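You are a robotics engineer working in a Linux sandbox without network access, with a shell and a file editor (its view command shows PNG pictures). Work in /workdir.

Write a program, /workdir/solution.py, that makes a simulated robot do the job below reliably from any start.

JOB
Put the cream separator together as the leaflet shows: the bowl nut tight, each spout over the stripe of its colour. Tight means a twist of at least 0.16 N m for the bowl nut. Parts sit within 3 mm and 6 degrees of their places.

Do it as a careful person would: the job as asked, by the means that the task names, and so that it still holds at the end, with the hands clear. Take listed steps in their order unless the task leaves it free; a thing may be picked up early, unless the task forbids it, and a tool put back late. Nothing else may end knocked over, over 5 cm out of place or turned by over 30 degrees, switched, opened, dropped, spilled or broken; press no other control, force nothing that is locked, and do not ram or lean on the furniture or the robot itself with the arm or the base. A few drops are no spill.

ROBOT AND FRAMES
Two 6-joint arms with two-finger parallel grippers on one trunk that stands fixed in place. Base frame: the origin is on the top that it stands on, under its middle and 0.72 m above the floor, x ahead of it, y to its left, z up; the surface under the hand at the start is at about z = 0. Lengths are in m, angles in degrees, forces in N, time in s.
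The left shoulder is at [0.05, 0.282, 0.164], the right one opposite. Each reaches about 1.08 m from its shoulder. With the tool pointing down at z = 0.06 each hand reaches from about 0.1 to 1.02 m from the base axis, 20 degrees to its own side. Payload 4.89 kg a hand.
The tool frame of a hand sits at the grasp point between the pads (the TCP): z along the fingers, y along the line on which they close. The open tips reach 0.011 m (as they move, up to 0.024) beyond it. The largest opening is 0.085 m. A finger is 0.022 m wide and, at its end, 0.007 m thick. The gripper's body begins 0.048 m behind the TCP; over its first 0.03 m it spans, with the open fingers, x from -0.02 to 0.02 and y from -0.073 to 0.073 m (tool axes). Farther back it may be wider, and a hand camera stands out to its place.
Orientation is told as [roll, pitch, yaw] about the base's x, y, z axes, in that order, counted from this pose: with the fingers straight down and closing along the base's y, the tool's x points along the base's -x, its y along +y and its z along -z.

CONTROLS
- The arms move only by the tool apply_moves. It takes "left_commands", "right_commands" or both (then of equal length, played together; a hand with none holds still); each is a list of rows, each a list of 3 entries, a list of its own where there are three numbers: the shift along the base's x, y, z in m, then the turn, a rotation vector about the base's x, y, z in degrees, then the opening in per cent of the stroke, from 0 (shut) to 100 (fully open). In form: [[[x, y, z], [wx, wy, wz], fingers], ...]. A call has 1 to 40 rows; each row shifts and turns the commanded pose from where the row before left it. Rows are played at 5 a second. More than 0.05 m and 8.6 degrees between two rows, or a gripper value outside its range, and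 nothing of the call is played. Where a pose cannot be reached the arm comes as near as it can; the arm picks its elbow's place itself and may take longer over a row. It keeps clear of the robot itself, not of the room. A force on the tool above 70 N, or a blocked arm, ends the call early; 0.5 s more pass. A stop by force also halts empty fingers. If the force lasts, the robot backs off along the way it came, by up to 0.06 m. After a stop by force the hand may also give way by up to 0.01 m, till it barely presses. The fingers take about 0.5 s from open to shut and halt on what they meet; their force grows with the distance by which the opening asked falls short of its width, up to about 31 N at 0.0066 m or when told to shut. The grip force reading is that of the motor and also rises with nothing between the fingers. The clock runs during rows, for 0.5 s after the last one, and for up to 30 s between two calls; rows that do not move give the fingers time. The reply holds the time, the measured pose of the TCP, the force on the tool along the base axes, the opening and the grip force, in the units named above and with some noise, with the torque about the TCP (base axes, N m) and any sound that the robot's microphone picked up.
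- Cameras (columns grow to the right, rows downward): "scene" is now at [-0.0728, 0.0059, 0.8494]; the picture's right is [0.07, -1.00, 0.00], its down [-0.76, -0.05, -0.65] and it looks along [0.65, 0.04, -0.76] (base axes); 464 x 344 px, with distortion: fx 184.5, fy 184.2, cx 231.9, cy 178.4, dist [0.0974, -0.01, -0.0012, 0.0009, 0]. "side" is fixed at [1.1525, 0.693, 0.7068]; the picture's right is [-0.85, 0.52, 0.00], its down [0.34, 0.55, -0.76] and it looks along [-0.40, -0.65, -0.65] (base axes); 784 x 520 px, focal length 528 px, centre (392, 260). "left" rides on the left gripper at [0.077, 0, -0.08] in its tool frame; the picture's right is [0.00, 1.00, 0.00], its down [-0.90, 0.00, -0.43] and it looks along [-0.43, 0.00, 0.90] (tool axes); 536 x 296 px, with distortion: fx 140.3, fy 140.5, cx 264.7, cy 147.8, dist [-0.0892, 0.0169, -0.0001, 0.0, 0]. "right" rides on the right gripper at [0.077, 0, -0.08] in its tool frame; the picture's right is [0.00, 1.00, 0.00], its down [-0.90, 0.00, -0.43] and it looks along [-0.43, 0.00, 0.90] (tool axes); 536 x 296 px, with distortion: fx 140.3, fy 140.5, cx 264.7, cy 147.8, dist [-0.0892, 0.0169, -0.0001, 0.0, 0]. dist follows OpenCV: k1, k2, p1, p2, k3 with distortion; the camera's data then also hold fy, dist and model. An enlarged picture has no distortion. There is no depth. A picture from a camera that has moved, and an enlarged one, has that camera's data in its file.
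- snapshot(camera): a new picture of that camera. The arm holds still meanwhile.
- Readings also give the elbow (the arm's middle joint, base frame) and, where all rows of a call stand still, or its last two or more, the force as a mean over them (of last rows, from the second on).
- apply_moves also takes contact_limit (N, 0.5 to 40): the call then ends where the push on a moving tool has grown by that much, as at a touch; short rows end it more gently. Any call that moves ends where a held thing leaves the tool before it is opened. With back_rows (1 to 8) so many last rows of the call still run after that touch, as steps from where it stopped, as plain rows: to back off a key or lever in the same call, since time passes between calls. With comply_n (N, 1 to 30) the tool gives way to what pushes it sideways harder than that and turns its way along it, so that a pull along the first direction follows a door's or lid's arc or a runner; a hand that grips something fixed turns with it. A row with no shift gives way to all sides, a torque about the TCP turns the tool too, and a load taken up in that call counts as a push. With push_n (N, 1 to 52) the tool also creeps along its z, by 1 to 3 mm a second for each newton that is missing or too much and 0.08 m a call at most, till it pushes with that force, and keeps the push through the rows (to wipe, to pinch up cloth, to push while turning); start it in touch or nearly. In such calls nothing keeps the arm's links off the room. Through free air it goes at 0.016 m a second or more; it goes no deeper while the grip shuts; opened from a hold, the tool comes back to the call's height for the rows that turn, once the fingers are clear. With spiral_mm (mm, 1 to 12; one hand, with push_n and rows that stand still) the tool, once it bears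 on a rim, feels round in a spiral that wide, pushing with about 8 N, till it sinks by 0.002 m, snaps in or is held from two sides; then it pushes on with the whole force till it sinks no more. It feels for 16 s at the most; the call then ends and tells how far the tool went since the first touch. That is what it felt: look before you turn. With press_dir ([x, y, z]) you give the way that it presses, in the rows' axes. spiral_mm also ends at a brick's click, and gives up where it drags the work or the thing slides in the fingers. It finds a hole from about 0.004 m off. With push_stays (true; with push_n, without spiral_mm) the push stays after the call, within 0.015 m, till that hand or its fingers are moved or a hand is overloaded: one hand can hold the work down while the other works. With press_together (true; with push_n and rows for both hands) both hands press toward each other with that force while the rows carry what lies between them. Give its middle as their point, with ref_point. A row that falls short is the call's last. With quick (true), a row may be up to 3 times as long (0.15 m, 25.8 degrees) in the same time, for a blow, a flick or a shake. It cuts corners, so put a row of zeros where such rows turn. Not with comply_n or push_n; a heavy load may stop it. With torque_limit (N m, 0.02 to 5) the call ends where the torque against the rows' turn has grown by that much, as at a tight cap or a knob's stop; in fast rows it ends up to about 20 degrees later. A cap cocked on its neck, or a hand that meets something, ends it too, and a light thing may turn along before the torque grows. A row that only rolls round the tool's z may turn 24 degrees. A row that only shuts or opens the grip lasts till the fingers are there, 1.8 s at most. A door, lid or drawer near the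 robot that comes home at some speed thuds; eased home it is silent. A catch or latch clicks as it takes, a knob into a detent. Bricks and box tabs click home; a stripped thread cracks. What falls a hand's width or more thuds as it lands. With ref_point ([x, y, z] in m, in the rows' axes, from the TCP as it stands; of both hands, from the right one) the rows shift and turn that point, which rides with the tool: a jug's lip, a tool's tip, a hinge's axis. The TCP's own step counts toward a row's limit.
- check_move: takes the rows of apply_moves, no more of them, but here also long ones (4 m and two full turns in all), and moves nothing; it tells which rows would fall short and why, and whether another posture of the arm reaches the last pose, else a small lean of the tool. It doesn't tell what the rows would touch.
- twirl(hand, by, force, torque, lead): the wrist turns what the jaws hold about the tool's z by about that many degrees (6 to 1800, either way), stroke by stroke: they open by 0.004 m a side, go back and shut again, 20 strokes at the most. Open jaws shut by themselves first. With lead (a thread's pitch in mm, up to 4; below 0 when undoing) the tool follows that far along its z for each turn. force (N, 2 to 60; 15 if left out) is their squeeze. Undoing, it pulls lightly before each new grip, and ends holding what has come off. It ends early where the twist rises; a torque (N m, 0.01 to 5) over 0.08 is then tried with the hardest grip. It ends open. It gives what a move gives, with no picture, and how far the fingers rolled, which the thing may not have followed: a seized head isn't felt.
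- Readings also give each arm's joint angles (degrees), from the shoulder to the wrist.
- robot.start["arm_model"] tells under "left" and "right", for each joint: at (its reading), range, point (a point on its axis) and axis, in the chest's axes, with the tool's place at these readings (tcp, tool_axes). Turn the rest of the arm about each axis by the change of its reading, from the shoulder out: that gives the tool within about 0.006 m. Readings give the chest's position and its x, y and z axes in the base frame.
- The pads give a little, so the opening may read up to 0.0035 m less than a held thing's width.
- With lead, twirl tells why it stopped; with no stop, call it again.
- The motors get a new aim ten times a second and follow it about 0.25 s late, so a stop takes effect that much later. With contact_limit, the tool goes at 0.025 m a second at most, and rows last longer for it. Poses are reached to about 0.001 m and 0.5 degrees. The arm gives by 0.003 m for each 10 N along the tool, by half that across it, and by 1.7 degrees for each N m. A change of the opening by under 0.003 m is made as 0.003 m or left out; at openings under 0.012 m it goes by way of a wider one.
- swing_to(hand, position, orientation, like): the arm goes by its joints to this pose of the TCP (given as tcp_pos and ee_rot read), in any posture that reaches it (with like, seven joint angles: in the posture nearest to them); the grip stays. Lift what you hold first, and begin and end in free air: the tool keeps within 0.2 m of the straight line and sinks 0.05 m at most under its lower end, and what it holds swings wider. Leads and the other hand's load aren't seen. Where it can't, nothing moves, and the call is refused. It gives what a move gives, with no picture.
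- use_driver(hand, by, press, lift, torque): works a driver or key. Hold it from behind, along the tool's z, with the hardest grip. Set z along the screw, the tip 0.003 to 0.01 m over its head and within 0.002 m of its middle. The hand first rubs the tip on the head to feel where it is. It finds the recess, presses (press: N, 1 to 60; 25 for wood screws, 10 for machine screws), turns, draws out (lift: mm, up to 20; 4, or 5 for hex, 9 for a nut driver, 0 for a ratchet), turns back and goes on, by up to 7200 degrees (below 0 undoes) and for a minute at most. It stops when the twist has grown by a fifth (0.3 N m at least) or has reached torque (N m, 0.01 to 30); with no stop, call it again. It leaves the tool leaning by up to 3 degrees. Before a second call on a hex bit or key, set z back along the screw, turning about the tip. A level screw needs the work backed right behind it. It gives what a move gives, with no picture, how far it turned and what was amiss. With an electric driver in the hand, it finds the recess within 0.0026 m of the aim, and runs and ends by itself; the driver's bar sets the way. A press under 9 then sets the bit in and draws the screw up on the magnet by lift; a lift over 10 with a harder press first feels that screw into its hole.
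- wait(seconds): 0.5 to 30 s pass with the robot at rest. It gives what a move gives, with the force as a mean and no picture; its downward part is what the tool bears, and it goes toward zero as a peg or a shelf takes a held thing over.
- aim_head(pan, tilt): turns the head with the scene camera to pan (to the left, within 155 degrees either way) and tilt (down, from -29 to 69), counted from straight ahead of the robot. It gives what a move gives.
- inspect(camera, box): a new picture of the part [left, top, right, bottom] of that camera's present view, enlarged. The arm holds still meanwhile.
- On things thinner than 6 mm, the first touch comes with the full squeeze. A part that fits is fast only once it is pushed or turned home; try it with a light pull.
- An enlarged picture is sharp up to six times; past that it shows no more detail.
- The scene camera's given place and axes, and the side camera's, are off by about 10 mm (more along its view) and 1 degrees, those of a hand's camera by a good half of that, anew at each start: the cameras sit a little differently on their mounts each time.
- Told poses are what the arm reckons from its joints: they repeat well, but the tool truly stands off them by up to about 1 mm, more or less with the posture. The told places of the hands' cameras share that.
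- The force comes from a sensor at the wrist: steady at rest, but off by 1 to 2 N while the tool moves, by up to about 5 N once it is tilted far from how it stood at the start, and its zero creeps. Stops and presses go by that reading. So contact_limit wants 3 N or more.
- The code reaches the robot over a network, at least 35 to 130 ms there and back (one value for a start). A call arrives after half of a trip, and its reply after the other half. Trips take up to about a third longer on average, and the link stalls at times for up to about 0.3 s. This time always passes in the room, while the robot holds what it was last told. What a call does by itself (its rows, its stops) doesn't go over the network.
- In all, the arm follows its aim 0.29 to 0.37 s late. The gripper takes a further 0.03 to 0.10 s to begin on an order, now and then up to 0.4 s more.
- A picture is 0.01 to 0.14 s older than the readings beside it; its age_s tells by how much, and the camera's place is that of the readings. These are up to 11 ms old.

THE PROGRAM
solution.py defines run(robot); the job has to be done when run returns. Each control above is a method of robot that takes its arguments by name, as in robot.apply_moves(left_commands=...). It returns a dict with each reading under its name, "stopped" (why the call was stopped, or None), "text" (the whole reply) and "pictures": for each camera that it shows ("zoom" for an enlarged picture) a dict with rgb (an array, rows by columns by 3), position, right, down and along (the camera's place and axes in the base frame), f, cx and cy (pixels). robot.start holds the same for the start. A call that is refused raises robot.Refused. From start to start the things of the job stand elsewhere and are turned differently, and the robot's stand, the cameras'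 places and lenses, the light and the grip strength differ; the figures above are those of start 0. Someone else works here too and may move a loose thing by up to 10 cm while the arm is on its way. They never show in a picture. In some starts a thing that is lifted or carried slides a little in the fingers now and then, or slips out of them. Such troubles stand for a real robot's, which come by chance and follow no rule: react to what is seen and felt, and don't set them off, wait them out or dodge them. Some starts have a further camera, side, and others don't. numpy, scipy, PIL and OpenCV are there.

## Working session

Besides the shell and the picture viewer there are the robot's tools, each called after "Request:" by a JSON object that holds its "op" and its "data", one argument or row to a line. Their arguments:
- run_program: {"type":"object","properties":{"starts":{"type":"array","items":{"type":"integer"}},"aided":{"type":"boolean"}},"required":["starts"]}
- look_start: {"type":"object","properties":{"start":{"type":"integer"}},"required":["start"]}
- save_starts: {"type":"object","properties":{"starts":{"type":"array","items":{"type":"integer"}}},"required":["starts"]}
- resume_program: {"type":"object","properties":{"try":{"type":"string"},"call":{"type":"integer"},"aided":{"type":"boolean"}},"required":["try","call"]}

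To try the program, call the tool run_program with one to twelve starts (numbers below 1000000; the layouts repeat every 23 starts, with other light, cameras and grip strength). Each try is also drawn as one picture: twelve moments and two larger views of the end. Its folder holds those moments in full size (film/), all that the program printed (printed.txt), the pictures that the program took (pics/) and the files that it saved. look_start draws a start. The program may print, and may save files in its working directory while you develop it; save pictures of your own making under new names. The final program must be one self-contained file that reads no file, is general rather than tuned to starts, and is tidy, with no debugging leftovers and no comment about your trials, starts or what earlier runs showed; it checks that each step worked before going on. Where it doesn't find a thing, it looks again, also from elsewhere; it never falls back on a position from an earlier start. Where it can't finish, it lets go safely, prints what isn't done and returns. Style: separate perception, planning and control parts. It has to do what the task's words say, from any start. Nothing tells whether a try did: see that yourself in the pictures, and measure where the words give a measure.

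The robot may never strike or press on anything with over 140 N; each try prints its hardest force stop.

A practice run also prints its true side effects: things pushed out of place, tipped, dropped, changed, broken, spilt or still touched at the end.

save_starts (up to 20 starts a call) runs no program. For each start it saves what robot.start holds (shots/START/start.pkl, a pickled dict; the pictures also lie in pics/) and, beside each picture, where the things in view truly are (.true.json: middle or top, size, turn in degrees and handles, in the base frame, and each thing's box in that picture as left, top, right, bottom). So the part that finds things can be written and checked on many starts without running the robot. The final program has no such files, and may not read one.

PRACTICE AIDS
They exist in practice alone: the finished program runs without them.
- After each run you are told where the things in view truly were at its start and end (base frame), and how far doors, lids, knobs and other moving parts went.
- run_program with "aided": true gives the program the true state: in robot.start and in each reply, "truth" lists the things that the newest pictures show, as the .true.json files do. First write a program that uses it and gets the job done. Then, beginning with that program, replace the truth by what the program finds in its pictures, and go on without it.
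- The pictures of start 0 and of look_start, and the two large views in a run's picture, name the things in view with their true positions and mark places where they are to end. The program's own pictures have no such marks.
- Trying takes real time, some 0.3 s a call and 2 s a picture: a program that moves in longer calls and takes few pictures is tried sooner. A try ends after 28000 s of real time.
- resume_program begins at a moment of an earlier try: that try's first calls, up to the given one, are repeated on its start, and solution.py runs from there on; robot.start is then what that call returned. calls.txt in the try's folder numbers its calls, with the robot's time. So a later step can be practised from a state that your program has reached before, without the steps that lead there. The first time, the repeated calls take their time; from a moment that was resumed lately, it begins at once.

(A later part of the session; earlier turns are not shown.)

View /workdir/tmp/a.png

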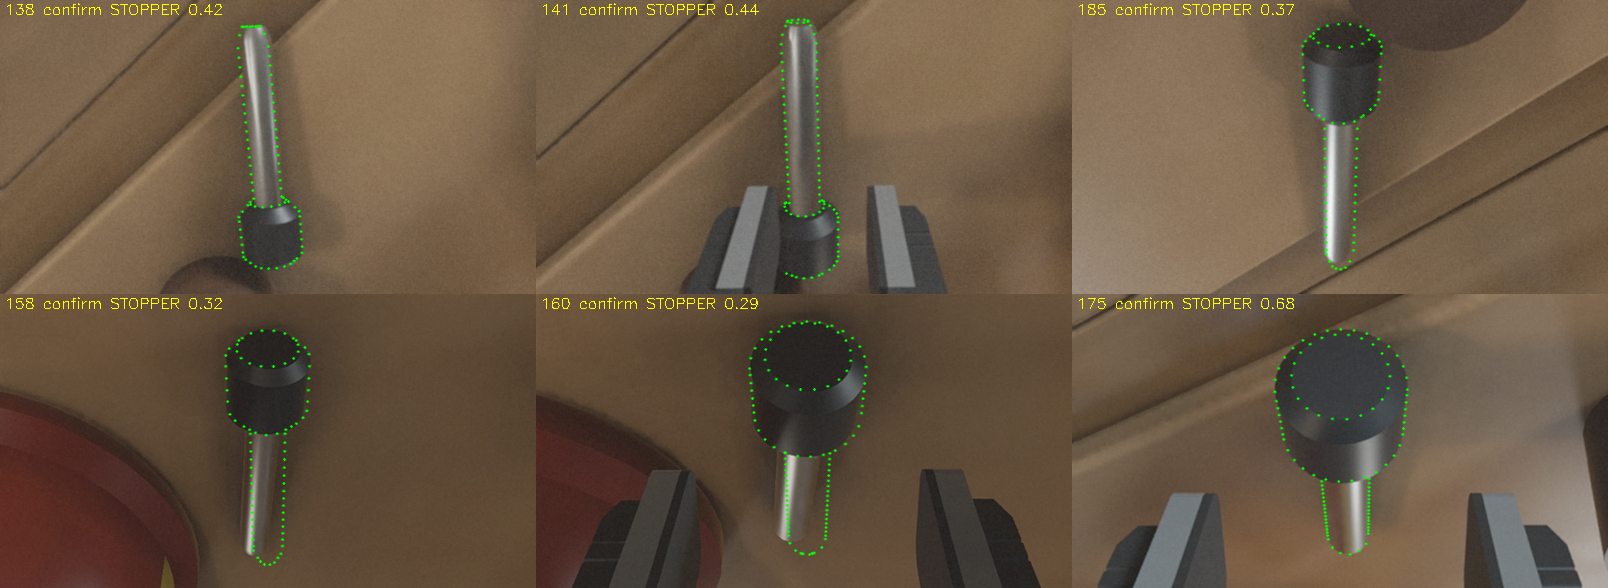

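```bash
cd /workdir; ls; wc -l src/*; cat build.py; cat tmp/sub.py
```

```text
build.py
dev
m.py
pics
runs
shots
solution.py
src
start0
tmp
   11 src/00_head.py
  242 src/10_geometry.py
   73 src/20_parts.py
  126 src/25_job.py
  151 src/30_vision.py
  116 src/35_fit.py
  278 src/40_scene.py
   71 src/50_arm.py
  127 src/55_room.py
  173 src/60_plan.py
  131 src/70_hand.py
  166 src/75_crew.py
  208 src/80_fitter.py
   84 src/90_job.py
 1957 total
"usage: build.py [final] [resume=runs/NNN_startS:TAG] [stop=N] [exp=file]"
import glob,sys,re
opt=dict(a.split('=') if '=' in a else (a,1) for a in sys.argv[1:])
txt='\n\n'.join(open(f).read().strip('\n')+'\n' for f in sorted(glob.glob('/workdir/src/*.py')))
if 'final' not in opt:
    res=None
    if 'resume' in opt:
        d,tag=opt['resume'].split(':'); res=f'/workdir/{d}/c/{tag}.pkl'
        print([l for l in open(f'/workdir/{d}/dev.txt') if f'==== {tag} ' in l])
    txt+=f"\nRESUME={res!r}; STOP_AT={opt.get('stop')}; EXPERIMENT={('/workdir/'+opt['exp']) if 'exp' in opt else None!r}\n"+open('/workdir/dev/tail.py').read()
compile(txt,'solution.py','exec'); open('/workdir/solution.py','w').write(txt); print(len(txt.split('\n')),'lines')
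def sub(f,a,b,n=1):
    p=f'/workdir/src/{f}'; s=open(p).read(); assert s.count(a)>=1,(f,a); open(p,'w').write(s.replace(a,b) if n==0 else s.replace(a,b,n))
def cut(f,a,b,new):
    p=f'/workdir/src/{f}'; s=open(p).read(); i=s.index(a); j=s.index(b,i) if b else len(s); open(p,'w').write(s[:i]+new+s[j:])
```

```bash
cd /workdir; cat src/00_head* src/10_geometry* src/20_parts* src/25_job*
```

```text
"""Puts a cream separator together with a two-armed robot."""

import heapq
from copy import copy
from dataclasses import dataclass, field, replace
from functools import cached_property, lru_cache
from itertools import product

import cv2
import numpy as np
from scipy.spatial.transform import Rotation
# --------------------------------------------------------------------------- geometry

MM = 0.001
UP = np.array([0.0, 0.0, 1.0])
DOWN = np.diag([-1.0, 1.0, -1.0])


def unit(v):
    return v / np.linalg.norm(v, axis=-1, keepdims=True)


def turn(axis, degrees):
    return Rotation.from_euler(axis, degrees, degrees=True).as_matrix()


def spin(vector):
    """The rotation matrix of a rotation vector in radians."""
    return Rotation.from_rotvec(vector).as_matrix()


def between(a, b):
    """The shortest rotation that takes direction a to direction b."""
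    return Rotation.align_vectors([b], [a])[0].as_matrix()


def angle(a, b):
    return float(np.degrees(np.arccos(np.clip(unit(a) @ unit(b), -1, 1))))


def wrap(degrees):
    return (degrees + 180) % 360 - 180


def heading(v):
    return float(np.degrees(np.arctan2(v[1], v[0])))


def level(degrees):
    """The level unit vector with that heading."""
    return np.array([np.cos(np.radians(degrees)), np.sin(np.radians(degrees)), 0.0])


def gap(a, b):
    """The distance between two points as seen from above."""
    return float(np.hypot(a[0] - b[0], a[1] - b[1]))


def tool_axes(yaw, pitch=0.0, roll=0.0):
    """The axes of a tool that points down. A pitch above 0 leans the fingers away from the camera."""
    return turn("z", yaw) @ spin(np.radians([roll, -pitch, 0])) @ DOWN


def tool_angles(R):
    """The yaw, pitch and roll that tool_axes takes to these axes."""
    _, _, z, w = Rotation.from_matrix(R @ DOWN).as_quat()
    yaw = wrap(2 * np.degrees(np.arctan2(z, w)))
    lean = Rotation.from_matrix(turn("z", -yaw) @ R @ DOWN).as_rotvec(degrees=True)
    return np.array([yaw, -lean[1], lean[0]])


def drum(bottom, radius, height):
    """Points on the two rims of an upright cylinder."""
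    rim = np.array([level(degrees) for degrees in range(0, 360, 20)]) * radius + bottom
    return np.vstack([rim, rim + UP * height])


class Pose:
    """A place p and the axes R (as columns) of a frame."""

    def __init__(self, p=(0, 0, 0), R=None):
        self.p = np.array(p, float)
        self.R = np.eye(3) if R is None else np.array(R, float)

    def __mul__(self, other):
        return Pose(self.p + self.R @ other.p, self.R @ other.R)

    def inverse(self):
        return Pose(-self.R.T @ self.p, self.R.T)

    def out(self, points):
        return np.asarray(points) @ self.R.T + self.p

    def into(self, points):
        return (np.asarray(points) - self.p) @ self.R

    def shifted(self, shift):
        return Pose(self.p + shift, self.R)

    def raised(self, height):
        return self.shifted(UP * height)

    def apart(self, other):
        """How far two poses differ: their distance, and that of a turn on a lever of 50 mm."""
        return np.linalg.norm(self.p - other.p) + 0.05 * Rotation.from_matrix(self.R.T @ other.R).magnitude()

    @property
    def axis(self):
        return self.R[:, 2]

    @property
    def tilt(self):
        return angle(self.axis, UP)

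    @property
    def yaw(self):
        return heading(self.R[:, 0])


class Lathe:
    """A turned solid. Its outline is (radius, height) in mm, counter-clockwise; a third entry 0
    marks a corner that shows only as an outline."""

    def __init__(self, outline):
        self.corners = np.array([c[:2] for c in outline], float) * MM
        self.sharp = np.array([len(c) == 2 and c[0] > 0 for c in outline])
        self.sides = np.roll(self.corners, -1, axis=0) - self.corners
        self.normals = unit(self.sides)[:, ::-1] * [1, -1]
        self.real = self.corners[:, 0] + np.roll(self.corners[:, 0], -1) > 0

    @staticmethod
    def _round(rz, phi):
        rz = np.broadcast_to(rz, (len(phi), 2))
        return np.column_stack([rz[:, 0] * np.cos(phi), rz[:, 0] * np.sin(phi), rz[:, 1]])

    def edges(self, eye, spacing):
        """Points on the rims and on the outline as seen from eye, with tangents and normals."""
        found = []
        for k in np.flatnonzero(self.corners[:, 0] > 0):
            count = max(10, int(2 * np.pi * self.corners[k, 0] / spacing))
            phi = (np.arange(count) + 0.37 * k) * 2 * np.pi / count
            if not self.sharp[k]:
                rays = eye - self._round(self.corners[k], phi)
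                phi = phi[np.prod([(self._round(self.normals[j], phi) * rays).sum(1) for j in (k - 1, k)], axis=0) < 0]
            found.append((self._round(self.corners[k], phi), self._round((1, 0), phi + np.pi / 2),
                          self._round(unit(self.normals[k] + self.normals[k - 1]), phi)))
        for k in np.flatnonzero(self.real):
            corner, side, normal = self.corners[k], self.sides[k], self.normals[k]
            count = int(np.linalg.norm(side) / spacing)
            reach = normal[0] * np.hypot(eye[0], eye[1])
            need = normal[0] * corner[0] - normal[1] * (eye[2] - corner[1])
            if count and abs(need) < abs(reach):
                along = corner + side * (np.arange(count)[:, None] + 0.5) / count
                for sign in (-1, 1):
                    phi = np.full(count, np.arctan2(eye[1], eye[0]) + sign * np.arccos(need / reach))
                    found.append((self._round(along, phi), self._round(unit(side), phi), self._round(normal, phi)))
        return [np.vstack(column) for column in zip(*found)]

    def surface(self, spacing):
        """Points spread evenly over the surface, with their normals."""
        found = []
        for k in np.flatnonzero(self.real):
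            rows = max(1, round(np.linalg.norm(self.sides[k]) / spacing))
            for row in range(rows):
                rz = self.corners[k] + self.sides[k] * (row + 0.5) / rows
                count = max(4, int(2 * np.pi * rz[0] / spacing))
                phi = (np.arange(count) + 0.37 * row) * 2 * np.pi / count
                found.append((self._round(rz, phi), self._round(self.normals[k], phi)))
        return [np.vstack(column) for column in zip(*found)]

    def hides(self, points, eye):
        """Whether the solid lies between each point and the eye."""
        ray = eye - points
        (r0, z0), (dr, dz) = self.corners[self.real].T, self.sides[self.real].T
        dz = np.where(np.abs(dz) < 1e-6, 1e-6, dz)
        share0, share1 = (points[:, 2:] - z0) / dz, ray[:, 2:] / dz
        wide0, wide1 = r0 + dr * share0, dr * share1
        a = (ray[:, :2] ** 2).sum(1, keepdims=True) - wide1 ** 2
        b = (ray[:, :2] * points[:, :2]).sum(1, keepdims=True) - wide0 * wide1
        c = (points[:, :2] ** 2).sum(1, keepdims=True) - wide0 ** 2
        hidden = np.zeros(len(points), bool)
        with np.errstate(invalid="ignore", divide="ignore"):
            root = np.sqrt(b * b - a * c)
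            for t in ((-b - root) / a, (-b + root) / a):
                share = share0 + t * share1
                hidden |= ((t > 0) & (t < 1) & (share >= 0) & (share <= 1)).any(1)
        return hidden

    def distance(self, points):
        """How far the points lie outside the solid; below 0 within it."""
        rz = np.column_stack([np.hypot(points[:, 0], points[:, 1]), points[:, 2]])[:, None] - self.corners
        share = np.clip((rz * self.sides).sum(2) / (self.sides ** 2).sum(1), 0, 1)
        far = np.linalg.norm(rz - share[..., None] * self.sides, axis=2)[:, self.real].min(1)
        dr, dz = self.sides.T
        crossed = ((rz[..., 1] > 0) != (rz[..., 1] > dz)) & ((rz[..., 0] * dz - rz[..., 1] * dr) * dz < 0)
        return np.where(crossed.sum(1) % 2, -far, far)


class Block:
    """A box between two corners, given in m."""

    def __init__(self, low, high):
        self.low, self.high = np.array(low, float), np.array(high, float)

    @property
    def corners(self):
        return np.array(list(product(*zip(self.low, self.high))))

    def _grid(self, spacing):
        """Points all over the box, and for each the faces that it lies on (-1, 0 or 1 along each axis)."""
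        counts = np.ceil((self.high - self.low) / spacing).astype(int)
        index = np.indices(counts + 1).reshape(3, -1).T
        return self.low + (self.high - self.low) * index / counts, (index == counts) * 1.0 - (index == 0)

    def edges(self, eye, spacing):
        points, faces = self._grid(spacing)
        on = np.abs(faces).sum(1) == 2
        return points[on], 1 - np.abs(faces[on]), unit(faces[on])

    def surface(self, spacing):
        points, faces = self._grid(spacing)
        on = faces.any(1)
        return points[on], unit(faces[on])

    def hides(self, points, eye):
        ray = eye - points
        t = (np.array([self.low, self.high])[:, None] - points) / np.where(ray == 0, 1e-9, ray)
        enter, leave = t.min(0).max(1), t.max(0).min(1)
        return (enter < leave) & (leave > 0) & (enter < 1)

    def distance(self, points):
        beyond = np.maximum(self.low - points, points - self.high)
        return np.linalg.norm(np.maximum(beyond, 0), axis=1) + np.minimum(beyond.max(1), 0)


class Shape:
    """A rigid body made of solids, each given alone or as (solid, its pose in the body)."""

    def __init__(self, *pieces, spacing=0.004):
        self.pieces = [piece if isinstance(piece, tuple) else (piece, Pose()) for piece in pieces]
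        skins = [(place, *solid.surface(spacing)) for solid, place in self.pieces]
        self.skin = np.vstack([place.out(points) for place, points, _ in skins])
        self.normals = np.vstack([normals @ place.R.T for place, _, normals in skins])
        self.bounds = Block(self.skin.min(0) - spacing / 2, self.skin.max(0) + spacing / 2)
        self.middle = (self.bounds.low + self.bounds.high) / 2
        self.radius = np.linalg.norm(self.skin - self.middle, axis=1).max() + spacing

    @cached_property
    def parts(self):
        return [Shape(piece) for piece in self.pieces]

    def distance(self, points):
        return np.min([solid.distance(place.into(points)) for solid, place in self.pieces], axis=0)
# --------------------------------------------------------------------------- models: the gripper and the parts

STROKE = 0.0853


def finger_reach(width):
    """How far the finger tips stand out beyond the TCP at an opening."""
    return float(min(0.0241, np.sqrt(0.05715 ** 2 - (width / 2 - 0.0052) ** 2) - 0.0321))


def finger_blocks(width, grown=0.0):
    """Boxes in the tool frame that cover the fingers and the palm; the two pads come first."""
    tip, half = finger_reach(width), width / 2
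    one = [((-0.011, half, tip - 0.038), (0.011, half + 0.0075, tip)),
           ((-0.009, half + 0.002, tip - 0.04), (0.009, half + 0.014, tip - 0.013)),
           ((-0.02, half, tip - 0.055), (0.02, half + 0.018, tip - 0.037)),
           ((-0.014, half + 0.018, tip - 0.055), (0.014, half + 0.033, tip - 0.037)),
           ((-0.02, min(half, 0.014), -0.095), (0.02, min(half + 0.055, 0.074), tip - 0.052))]
    boxes = [box for lo, hi in one for box in ((lo, hi), ((lo[0], -hi[1], lo[2]), (hi[0], -lo[1], hi[2])))]
    boxes.append(((-0.022, -0.045, -0.08), (0.022, 0.045, -0.048)))
    return [Block(np.array(lo) - grown, np.array(hi) + grown) for lo, hi in boxes]


HOUSING = [Block((-0.034, -0.034, -0.125), (0.034, 0.034, -0.082)),
           Block((0.064, -0.018, -0.12), (0.102, 0.018, -0.078)),
           Block((0.034, -0.01, -0.132), (0.07, 0.01, -0.105)),
           Block((-0.058, -0.022, -0.125), (-0.034, 0.022, -0.073))]


def spout(height):
    """The outlet tube of a spout; it points along the part's x."""
    return Lathe([(0, 0), (9.4, 0, 0), (9.4, 70), (6.4, 70), (6.4, 60, 0), (0, 60)]), Pose(
        (0.0475, 0, height * MM), turn("y", 90))


def post(radius, height):
    return Lathe([(0, 0), (radius, 0), (radius, height), (0, height)])


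BASE = Shape(Lathe([(0, 0), (70, 0), (70, 10), (62.3, 13.8, 0), (62, 58, 0), (57.5, 66.5, 0), (54, 70.2),
                    (44.4, 70.2, 0), (44.4, 73, 0), (42, 76.3), (4.5, 76.3, 0), (4.5, 85.7, 0), (2.5, 89.7, 0),
                    (0, 90.5)]))
FOOT = Shape(Lathe([(0, 0), (15, 0, 0), (15, 10, 0), (36, 11), (36, 15.6), (29, 15.6, 0), (29, 17.7), (27, 19.7),
                    (5.8, 19.7, 0), (5.8, 80.7), (6, 93, 0), (5, 96), (0, 96)]))
RING = Shape(Lathe([(30, 0), (35.5, 0), (35.5, 4.8), (30, 4.8)]), spacing=0.003)
DISTRIBUTOR = Shape(Lathe([(6.5, 0, 0), (26, 0), (26, 2), (16.3, 15), (11, 15, 0), (11, 52, 0), (9, 58), (6.5, 58)]))
DISC = Shape(Lathe([(11.6, 16.5), (11.6, 14.5, 0), (26, 0, 0), (29, 0), (29, 2), (16.5, 16.5)]))
TOP_CONE = Shape(Lathe([(26, 0, 0), (29, 0), (29, 2), (16.5, 16.5), (14.8, 16.5, 0), (14.8, 27), (11.6, 27),
                        (11.6, 14.5, 0)]))
HOOD = Shape(Lathe([(33, 0, 0), (35.5, 0), (35.5, 34.5), (19.5, 51.5), (19.5, 62.7), (18.5, 63.7), (6.8, 63.7),
                    (6.8, 60, 0), (17, 60, 0), (17, 50, 0), (33, 33, 0)]))
NUT = Shape(Lathe([(6.3, 0), (14.7, 0), (14.7, 13.2), (6.3, 13.2)]), spacing=0.003)
MILK_SPOUT = Shape(Lathe([(44.7, 0, 0), (48.6, 0), (48.6, 86.3), (44.7, 86.3), (44.7, 64, 0), (40, 64, 0), (24.3, 83),
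                          (24.3, 80, 0), (40, 61, 0), (44.7, 61, 0)]), spout(73))
CREAM_SPOUT = Shape(Lathe([(44, 0, 0), (44, 6.4, 0), (48.6, 6.4), (48.6, 34), (44.9, 34), (44.9, 10, 0), (38, 10, 0),
                           (20, 21), (20, 18, 0), (38, 7, 0), (41, 7, 0), (41, 0, 0)]), spout(20))
CHAMBER = Shape(Lathe([(0, 0), (44, 0, 0), (44, 6.6, 0), (48.5, 6.6), (48.5, 44.6), (44.8, 44.6), (44.8, 10.6), (0, 10.6)]))
FLOAT = Shape(Lathe([(0, 0), (39, 0), (39, 10.7), (8, 13.4), (8, 26.5), (5.9, 28.4), (0, 28.4)]))
TANK = Shape(Lathe([(0, 0), (44, 0, 0), (44, 7, 0), (52, 7, 0), (75, 25, 0), (88, 45, 0), (92.1, 80.5), (88.8, 80.5),
                    (85, 47, 0), (72, 27, 0), (48.5, 10.3), (11.8, 10.3, 0), (11.8, 32.5), (8, 32.5), (5.6, 28, 0),
                    (5.6, 10.2, 0), (0, 10.2)]), spacing=0.005)
STOPPER = Shape(Lathe([(0, 0), (3, 0), (5, 5, 0), (5, 60, 0), (0, 60)]),
                Lathe([(0, 60), (6.5, 60), (11, 65, 0), (11, 80, 0), (8, 83), (0, 83)]), spacing=0.003)
HOLDER = Shape(Lathe([(5.9, 0, 0), (24, 0), (24, 28.2), (5.9, 28.2)]))
PEG = Shape(post(13, 28))
RAILS = Shape(Block((-0.04, -0.024, 0), (0.04, -0.016, 0.012)), Block((-0.04, 0.016, 0), (0.04, 0.024, 0.012)))
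LEAFLET = Shape(Block((-0.003, -0.211, 0), (0, 0.211, 0.3)), spacing=0.012)
LEAFLET_ROOM = Shape(Block((-0.008, -0.216, 0), (0.005, 0.216, 0.305)), spacing=0.1)
DASHER = Shape(Lathe([(0, 135), (28, 135, 0), (28, 137), (15, 137, 0), (15, 158.5), (4, 158.5), (4, 137, 0), (0, 137)]))
DASHER_BLADES = Shape(post(58, 143), spacing=0.02)
OPEN_HAND = Shape(*finger_blocks(STROKE), *HOUSING, spacing=0.03)
TURNING_HAND = Shape(Lathe([(0, -160), (106, -160), (106, -76), (78, -76), (78, -28), (58, -28), (58, -13), (36, -13),
                            (36, 24), (0, 24)]), spacing=0.02)
# --------------------------------------------------------------------------- models: how parts are held and where they go

BOARD = 0.010
KNOB = 0.0725
THREAD_LEAD = 0.00175
NUT_RUN = 0.011


@dataclass(frozen=True)
class Grip:
    """A way to hold a part. The pads close to a width round a point at some height in the part: on its axis,
    or on its wall at a radius. That point lies some depth behind their tips and aside from their middle.
    The part may be let go up to some drop over its place, and lean by some slack in degrees."""
    height: float
    depth: float
    width: float
    opening: float
    pitches: tuple
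    radius: float = 0.0
    aside: float = 0.0
    drop: float = 0.0
    slack: float = 0.0
    fits: bool = True

    @property
    def squeeze(self):
        return max(0.0, self.width - 0.012)

    def point(self, pitch):
        """The held point in the tool's frame."""
        return np.array([np.sign(pitch) * self.aside, 0, finger_reach(self.width) - self.depth])

    def tool(self, azimuth, pitch, wall=1):
        """The tool's pose in the part's frame."""
        R = tool_axes(azimuth, pitch)
        return Pose(UP * self.height + R[:, 1] * wall * self.radius - R @ self.point(pitch), R)


def either(*pitches):
    return tuple(signed for pitch in pitches for signed in dict.fromkeys((pitch, -pitch)))


def wall_grip(rim):
    return Grip(rim, 0.010, 0.005, 0.016, (-20, -10, 20, 10, -30, 30, 0), radius=0.0467)


RIM_GRIPS = (Grip(0.001, 0.005, 0.058, 0.070, either(0, 10, 20, 30), drop=0.024),
             Grip(0.001, 0.005, 0.058, 0.070, either(42, 50), aside=0.005, drop=0.024),
             Grip(0.001, 0.0012, 0.058, 0.068, (0,), drop=0.024))


@dataclass(eq=False)
class Kind:
    """A kind of thing: its shape, its colour as log(red / green) and log(blue / green), and its grips.
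    It waits with its bottom at some height, maybe on a perch."""
    name: str
    shape: Shape
    hue: tuple
    grips: tuple = ()
    count: int = 1
    height: float = BOARD
    perch: Shape = None
    has_tube: bool = False

    @property
    def body(self):
        return self.shape.parts[0] if self.has_tube else self.shape


STEEL, BRASS = (0.12, -0.12), (0.35, -0.56)
base = Kind("stand", BASE, (0.43, -0.14))
foot = Kind("bowl foot", FOOT, STEEL, (Grip(0.070, 0.016, 0.012, 0.040, either(0, 10, 20, 30)),))
ring = Kind("rubber ring", RING, (0.68, -0.23), height=0.022, perch=RAILS, grips=tuple(
    Grip(height, 0, 0.0055, 0.015, either(48, 43), radius=0.03275, aside=0.011, drop=0.012, slack=4)
    for height in (-0.0015, 0.0003)))
distributor = Kind("distributor", DISTRIBUTOR, BRASS, (Grip(0.042, 0.016, 0.022, 0.045, either(0, 10, 20, 30)),))
disc = Kind("cone disc", DISC, STEEL, RIM_GRIPS, count=8, height=0.022, perch=PEG)
top_cone = Kind("green top cone", TOP_CONE, (-0.22, -0.35), height=0.022, perch=PEG,
                grips=(Grip(0.0225, 0.004, 0.0296, 0.045, either(0, 10, 18)), *RIM_GRIPS))
hood = Kind("bowl hood", HOOD, STEEL, (Grip(0.0595, 0.005, 0.0387, 0.055, either(0, 10, 20)),
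                                       Grip(0.026, 0.007, 0.0707, STROKE, either(20, 30))))
nut = Kind("bowl nut", NUT, BRASS, (Grip(0.007, 0.005, 0.0294, 0.045, (0,)),
                                    Grip(0.009, 0.004, 0.0294, 0.045, either(12, 24), aside=0.003, fits=False)))
milk_spout = Kind("blue spout", MILK_SPOUT, (-0.12, 0.09), (wall_grip(0.0863),), has_tube=True)
cream_spout = Kind("yellow spout", CREAM_SPOUT, (0.26, -0.66), (wall_grip(0.034),), has_tube=True)
chamber = Kind("float chamber", CHAMBER, STEEL, (wall_grip(0.0446),))
tin_float = Kind("float", FLOAT, STEEL, (Grip(0.0215, 0.005, 0.016, 0.032, either(0, 10, 20, 28)),
                                         Grip(0.0215, 0.005, 0.016, 0.032, either(42), aside=0.005)))
tank = Kind("milk tank", TANK, (0.06, -0.05), (Grip(0.023, 0.008, 0.0239, 0.040, either(0, 10, 18)),))
stopper = Kind("stopper", STOPPER, STEEL,
               (Grip(KNOB, 0.0055, 0.022, 0.040, either(45, 55, 35, 65, 20), aside=-0.005),
                Grip(KNOB, 0.0055, 0.022, 0.036, either(90, 75, 105), fits=False),
                Grip(0.044, 0.003, 0.010, 0.024, either(90, 70, 110), fits=False)), height=0.0)
holder = Kind("stopper's holder", HOLDER, (0.22, -0.14))
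dasher = Kind("dasher", DASHER, (0.19, -0.12), height=0.0)
ON_BOARD = (foot, ring, distributor, disc, top_cone, hood, nut, milk_spout, cream_spout, chamber, tin_float, tank, holder)
HOOD_HOLD = Grip(0.0175, 0.008, 0.0707, STROKE, (75, 77))


@dataclass
class Step:
    """A step of the leaflet. The part goes onto another one; its bottom meets that one's mouth on its way
    down to the seat (both counted from the stand's bottom). A screwed part is turned on by some degrees.
    A step is blind if the part hides the mouth from the hand's camera. A seated part may seem too high by some doubt."""
    kind: Kind
    onto: Kind
    mouth: float
    seat: float
    screw: float = 0.0
    blind: bool = False
    doubt: float = 0.002


STEPS = (Step(foot, base, 0.0905, 0.0761),
         Step(ring, foot, 0.101, 0.0917, doubt=0.005),
         Step(distributor, foot, 0.1721, 0.0957),
         *(Step(disc, distributor, 0.1721, 0.098 + 0.00315 * k) for k in range(disc.count)),
         Step(top_cone, distributor, 0.1721, 0.1227),
         Step(hood, foot, 0.1721, 0.0975),
         Step(nut, foot, 0.174, 0.172, screw=150),
         Step(milk_spout, base, 0.0783, 0.070),
         Step(cream_spout, milk_spout, 0.1563, 0.1502),
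         Step(chamber, cream_spout, 0.1842, 0.178),
         Step(tin_float, chamber, 0.1984, 0.1884),
         Step(tank, chamber, 0.2226, 0.2159, blind=True),
         Step(stopper, tank, 0.2484, 0.2261))
```

```bash
cd /workdir; cat src/30_vision* src/35_fit*
```

```text
# --------------------------------------------------------------------------- perception: pictures

def sample(image, uv):
    """The image's values at the pixels uv (any leading shape)."""
    flat = uv.reshape(-1, 2).astype(np.float32)
    count, columns = len(flat), 4096
    if count > columns:
        flat = np.pad(flat, ((0, -count % columns), (0, 0))).reshape(-1, columns, 2)
    else:
        flat = np.pad(flat, ((0, 1), (0, 0)))[None]
    values = cv2.remap(image, flat, None, cv2.INTER_LINEAR, borderMode=cv2.BORDER_CONSTANT)
    return values.reshape(-1, *image.shape[2:])[:count].reshape(uv.shape[:-1] + image.shape[2:])


class View:
    """An undistorted picture with its camera, and the hand that carries the camera."""

    def __init__(self, picture, mount=None, tool=None, width=0.085):
        self.rgb = np.asarray(picture["rgb"])[..., :3].astype(np.float32)
        axes = np.column_stack([picture["right"], picture["down"], picture["along"]])
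        self.told = Pose(picture["position"], Rotation.from_matrix(axes).as_matrix())
        self.f, self.centre = picture["f"], np.array([picture["cx"], picture["cy"]]) - 0.5
        self.size = np.array(self.rgb.shape[1::-1])
        self.tool, self.width = tool, width
        self._slopes, self._fields = None, {}
        self.mount(mount or Pose())

    def mount(self, mount):
        """Takes the camera to sit that far off its told place."""
        self.camera, self._mask = self.told * mount, None

    def project(self, points):
        q = self.camera.into(points)
        return q[..., :2] / np.maximum(q[..., 2:], 1e-3) * self.f + self.centre

    def pixel_size(self, point):
        return max(self.camera.into(point)[2], 0.02) / self.f

    def frames(self, points, margin):
        """Whether the points lie in the picture, by a margin in pixels."""
        uv = self.project(points)
        return ((uv >= margin) & (uv < self.size - margin)).all(-1) & (self.camera.into(points)[..., 2] > 0.02)

    def shows(self, points):
        """Whether the points lie in the picture and are not behind the fingers."""
        shown = self.frames(points, 3)
        if self.tool is not None and shown.any():
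            column, row = self.project(points[shown]).astype(int).T
            eye, inside = self.tool.into(self.camera.p), self.tool.into(points[shown])
            doubtful = np.flatnonzero(self.finger_mask[row, column])
            hidden = np.zeros(len(inside), bool)
            for block in finger_blocks(self.width, 0.0015) if len(doubtful) else ():
                hidden[doubtful] |= block.hides(inside[doubtful], eye)
            shown[shown] = ~hidden
        return shown

    @property
    def finger_mask(self):
        if self._mask is None:
            self._mask = np.zeros(self.rgb.shape[:2], np.uint8)
            for block in finger_blocks(self.width, 0.0015):
                outline = np.clip(self.project(self.tool.out(block.surface(1.0)[0])), -1e4, 1e4)
                cv2.fillConvexPoly(self._mask, cv2.convexHull(outline.astype(np.int32)), 1)
        return self._mask

    @property
    def slopes(self):
        """Slopes of brightness and of two colour differences, along columns and along rows."""
        if self._slopes is None:
            log = np.log(self.rgb + 12)
            grey = cv2.GaussianBlur(log.mean(2), (0, 0), 0.8)
            hues = cv2.GaussianBlur(np.diff(log, axis=2), (0, 0), 1.1) * 1.5
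            planes = np.dstack([grey, hues])
            self._slopes = [cv2.Scharr(planes, cv2.CV_32F, *way, scale=1 / 32) for way in ((1, 0), (0, 1))]
            strength = np.sqrt(sum((s ** 2).sum(2) for s in self._slopes))
            self.noise = max(0.004, float(np.percentile(strength[::3, ::3], 35)))
        return self._slopes

    def field(self, blur):
        """How clearly an edge runs through each pixel, as cosine and sine of twice its normal's angle."""
        blur = max(0.5, round(blur * 2) / 2)
        if blur not in self._fields:
            gx, gy = self.slopes
            xx, yy, xy = (gx * gx).sum(2), (gy * gy).sum(2), (gx * gy).sum(2)
            raw = np.dstack([xx - yy, 2 * xy]) / (xx + yy + (4 * self.noise) ** 2)[..., None]
            self._fields[blur] = cv2.GaussianBlur(raw, (0, 0), blur)
        return self._fields[blur]

    def normals(self, points, tangents):
        along = unit(self.project(points + tangents * 1e-4) - self.project(points) + 1e-12)
        return along[:, ::-1] * [1, -1]

    def visible(self, points, normals, solids):
        """Whether the points can be seen past the solids, given as (shape, pose)."""
        seen = self.shows(points)
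        lifted, rays = points + normals * 0.00008, unit(points - self.camera.p)
        for shape, pose in solids:
            aside = np.linalg.norm(np.cross(rays, pose.out(shape.middle) - self.camera.p), axis=1)
            for solid, place in shape.pieces:
                doubtful = seen & (aside < shape.radius)
                if doubtful.any():
                    frame = pose * place
                    seen[doubtful] = ~solid.hides(frame.into(lifted[doubtful]), frame.into(self.camera.p))
        return seen

    def edges(self, shape, pose, spacing, others=()):
        """The points and tangents of the edges of a shape that this picture should show."""
        found = []
        for solid, place in shape.pieces:
            frame = pose * place
            points, tangents, normals = solid.edges(frame.into(self.camera.p), spacing)
            found.append((frame.out(points), tangents @ frame.R.T, normals @ frame.R.T))
        points, tangents, normals = (np.vstack(column) for column in zip(*found))
        seen = self.visible(points, normals, [(shape, pose), *others])
        return points[seen], tangents[seen]

    def colours(self, shape, pose, others=()):
        """The colours of the picture where it should show the shape's surface."""
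        points, normals = pose.out(shape.skin), shape.normals @ pose.R.T
        facing = (unit(self.camera.p - points) * normals).sum(1) > 0.3
        points, normals = points[facing], normals[facing]
        return sample(self.rgb, self.project(points[self.visible(points, normals, [(shape, pose), *others])]))

    def agreement(self, points, tangents, blur, shifts=np.zeros((1, 3))):
        """For each shift and each edge point, how clearly the picture has that edge there (-1 to 1)."""
        n = self.normals(points, tangents)
        doubled = np.column_stack([n[:, 0] ** 2 - n[:, 1] ** 2, 2 * n[:, 0] * n[:, 1]]).astype(np.float32)
        q = self.camera.into(points).astype(np.float32)[None] + (shifts @ self.camera.R).astype(np.float32)[:, None]
        uv = q[..., :2] * (self.f / np.maximum(q[..., 2:], 1e-3)) + self.centre.astype(np.float32)
        return np.einsum("knc,nc->kn", sample(self.field(blur), uv), doubled)

    def offsets(self, points, tangents, span):
        """For each edge point the distance in pixels to the picture's edge within span, how sure that
        is, and the change of that distance with the point's place."""
        uv, n = self.project(points), self.normals(points, tangents)
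        steps = np.arange(-span, span + 0.01, 0.5)
        line = uv[:, None] + steps[:, None] * n[:, None]
        strip = line[:, :, None] + np.array([-1.5, 0, 1.5])[:, None] * (n[:, ::-1] * [1, -1])[:, None, None]
        gx, gy = (sample(s, strip).mean(2) for s in self.slopes)
        nx, ny = n[:, 0, None, None], n[:, 1, None, None]
        across = np.linalg.norm(gx * nx + gy * ny, axis=2)
        aslant = np.linalg.norm(gx * ny - gy * nx, axis=2)[:, 1:-1]
        left, middle, right = across[:, :-2], across[:, 1:-1], across[:, 2:]
        sure = middle ** 2 / (middle ** 2 + (3 * self.noise) ** 2)
        sure *= (middle >= left) & (middle > right) & (aslant < 0.6 * middle)
        best = np.argmax(sure * middle ** 0.25 * np.exp(-(steps[1:-1] / span) ** 2), axis=1)
        left, middle, right, sure = (a[np.arange(len(best)), best] for a in (left, middle, right, sure))
        offset = steps[1:-1][best] + 0.25 * (left - right) / np.minimum(left - 2 * middle + right, -1e-9)
        q = self.camera.into(points)
        slope = np.column_stack([n, -(n * q[:, :2]).sum(1) / q[:, 2]]) * self.f / q[:, 2:]
        return np.where(sure > 0, offset, 0), sure, slope @ self.camera.R.T
# --------------------------------------------------------------------------- perception: fitting shapes to pictures


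@dataclass
class Fit:
    """Where a shape lies, and the share of its edges that the pictures confirm."""
    pose: Pose
    support: float
    count: int


def spread(shift, tilt=0.0, yaw=0.0):
    """How far a pose may be off: along three axes in mm, then about them in degrees."""
    return np.concatenate([np.broadcast_to(shift, 3) * MM, np.radians([*np.broadcast_to(tilt, 2), yaw])]) + 1e-7


def edge_terms(view, shape, pose, frame, span, others=()):
    """The normal equations of the small shift and turn, in a frame, that bring the shape's edges onto
    those of the picture; then how many edge points were found, and how many were looked for."""
    spacing = max(3 * view.pixel_size(frame.p), 0.0012)
    points, tangents = view.edges(shape, pose, spacing, others)
    if len(points) < 6:
        return np.zeros((6, 6)), np.zeros(6), 0.0, 0
    offsets, sure, slopes = view.offsets(points, tangents, span + 0.5)
    weights = sure * np.clip(1 - (offsets / span) ** 2, 0, 1) ** 2
    rows = np.hstack([slopes @ frame.R, np.cross(points - frame.p, slopes) @ frame.R])
    return (rows.T * weights) @ rows, rows.T @ (weights * offsets), weights.sum(), len(points)


def fit(views, shape, pose, leeway, others=(), frame=None, reach=0.002):
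    """Moves a shape onto the pictures' edges that lie within some reach of its own. Its leeway counts
    in the frame, if one is given."""
    frame, moved = frame or Pose(pose.out(shape.middle)), np.zeros(6)
    for within in np.geomspace(reach, 0.0005, 3 + int(reach / 0.001)).tolist() + [0.0005]:
        spans = [np.clip(round(2 * within / view.pixel_size(frame.p)) / 2, 2, 20) for view in views]
        terms = [edge_terms(view, shape, pose, frame, span, others) for view, span in zip(views, spans)]
        matrix, pull, found, count = (sum(column) for column in zip(*terms))
        trust = 16 / np.mean(spans) ** 2 * min(1.0, 60 / max(found, 1.0))
        step = np.linalg.solve(trust * matrix + np.diag(leeway ** -2), trust * pull - moved / leeway ** 2)
        moved += step
        pose = frame * Pose(step[:3], spin(step[3:])) * frame.inverse() * pose
    return Fit(pose, found / (count + 4), count)


def scan(views, shape, pose, shifts, step, others=()):
    """How well the pictures agree with the shape at each shift of its pose."""
    total, count = np.zeros(len(shifts)), 12
    for view in views:
        size = view.pixel_size(pose.out(shape.middle))
        points, tangents = view.edges(shape, pose, max(4 * size, min(shape.radius / 5, 0.012)), others)
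        if len(points):
            total += view.agreement(points, tangents, 0.45 * step / size, shifts).sum(1)
            count += len(points)
    return total / count


def lattice(spans, step):
    """Shifts on a grid, within so much to either side along the three axes."""
    return np.array(list(product(*(np.arange(-int(span / step), int(span / step) + 1) * step for span in spans))))


def locate(views, shape, poses, spans, leeway, others=(), frame=None, step=0.001):
    """Fits a shape that lies near one of some poses, within a span along each of the base's axes."""
    if not views:
        return Fit(poses[0], 0.0, 0)
    step = max(step, max(spans) / 10, 1.5 * min(view.pixel_size(poses[0].out(shape.middle)) for view in views))
    shifts = lattice(spans, step)
    scores = [scan(views, shape, pose, shifts, step, others) for pose in poses]
    fits = []
    for k in np.argsort([-score.max() for score in scores])[:3]:
        shift = shifts[scores[k].argmax()]
        fits.append(fit(views, shape, poses[k].shifted(shift), leeway, others, frame and frame.shifted(shift), 1.3 * step))
    return max(fits, key=lambda found: found.support)


def sweep(views, shape, rests, region, wanted, is_free):
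    """The likeliest free poses of a shape that lies in a region (a block) in one of the poses of rest."""
    step = float(np.clip(shape.radius / 14, 0.002, 0.004))
    shifts, cell = lattice((10 * step, 10 * step, 0), step * 0.999), 21 * step
    peaks = []
    for x, y in product(*(np.arange(region.low[k] + cell / 2, region.high[k] + cell / 2, cell) for k in (0, 1))):
        near = [view for view in views if view.frames((x, y, rests[0].p[2]), -15)]
        for rest in rests if near else ():
            pose = rest.shifted((x, y, 0))
            scores = scan(near, shape, pose, shifts, step)
            peaks.append((scores.max(), pose.shifted(shifts[scores.argmax()])))
    best = []
    for _, pose in sorted(peaks, key=lambda peak: -peak[0]):
        if len(best) < wanted and all(gap(pose.p, p.p) > 0.012 or angle(pose.axis, p.axis) > 30 for p in best):
            best += [pose] * is_free(pose)
    return best


def calibrate(views, shape, pose, mount):
    """The camera's true seat on its hand and the shape's pose, from views of it from several sides."""
    leeway = np.concatenate([spread((30, 30, 0.05)), spread(8, 0.8, 0.8)])
    own, moved = [], np.zeros(12)
    for view in views:
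        view.mount(mount)
        own.append(locate([view], shape, [pose], (0.03, 0.03, 0.012), spread(20)).pose)
    for span in (2, 4, 3, 2, 2, 1.5):
        matrix, pull = np.diag(leeway ** -2), -moved / leeway ** 2
        for view, seen in zip(views, own):
            terms = edge_terms(view, shape, seen, Pose(seen.p), span)
            R, lever = view.camera.R, np.cross(np.eye(3), seen.p - view.camera.p)
            rows = np.hstack([np.eye(6), -np.block([[R, -lever @ R], [np.zeros((3, 3)), R]])])
            trust = 4 * min(1.0, 60 / max(terms[2], 1.0))
            matrix += trust * rows.T @ terms[0] @ rows
            pull += trust * rows.T @ (terms[1] + terms[0][:, :3] @ (seen.p - pose.p))
        step = np.linalg.solve(matrix, pull)
        moved += step
        pose, mount = pose.shifted(step[:3]), mount * Pose(step[6:9], spin(step[9:]))
        own = [pose] * len(views)
        for view in views:
            view.mount(mount)
    return mount, pose
```

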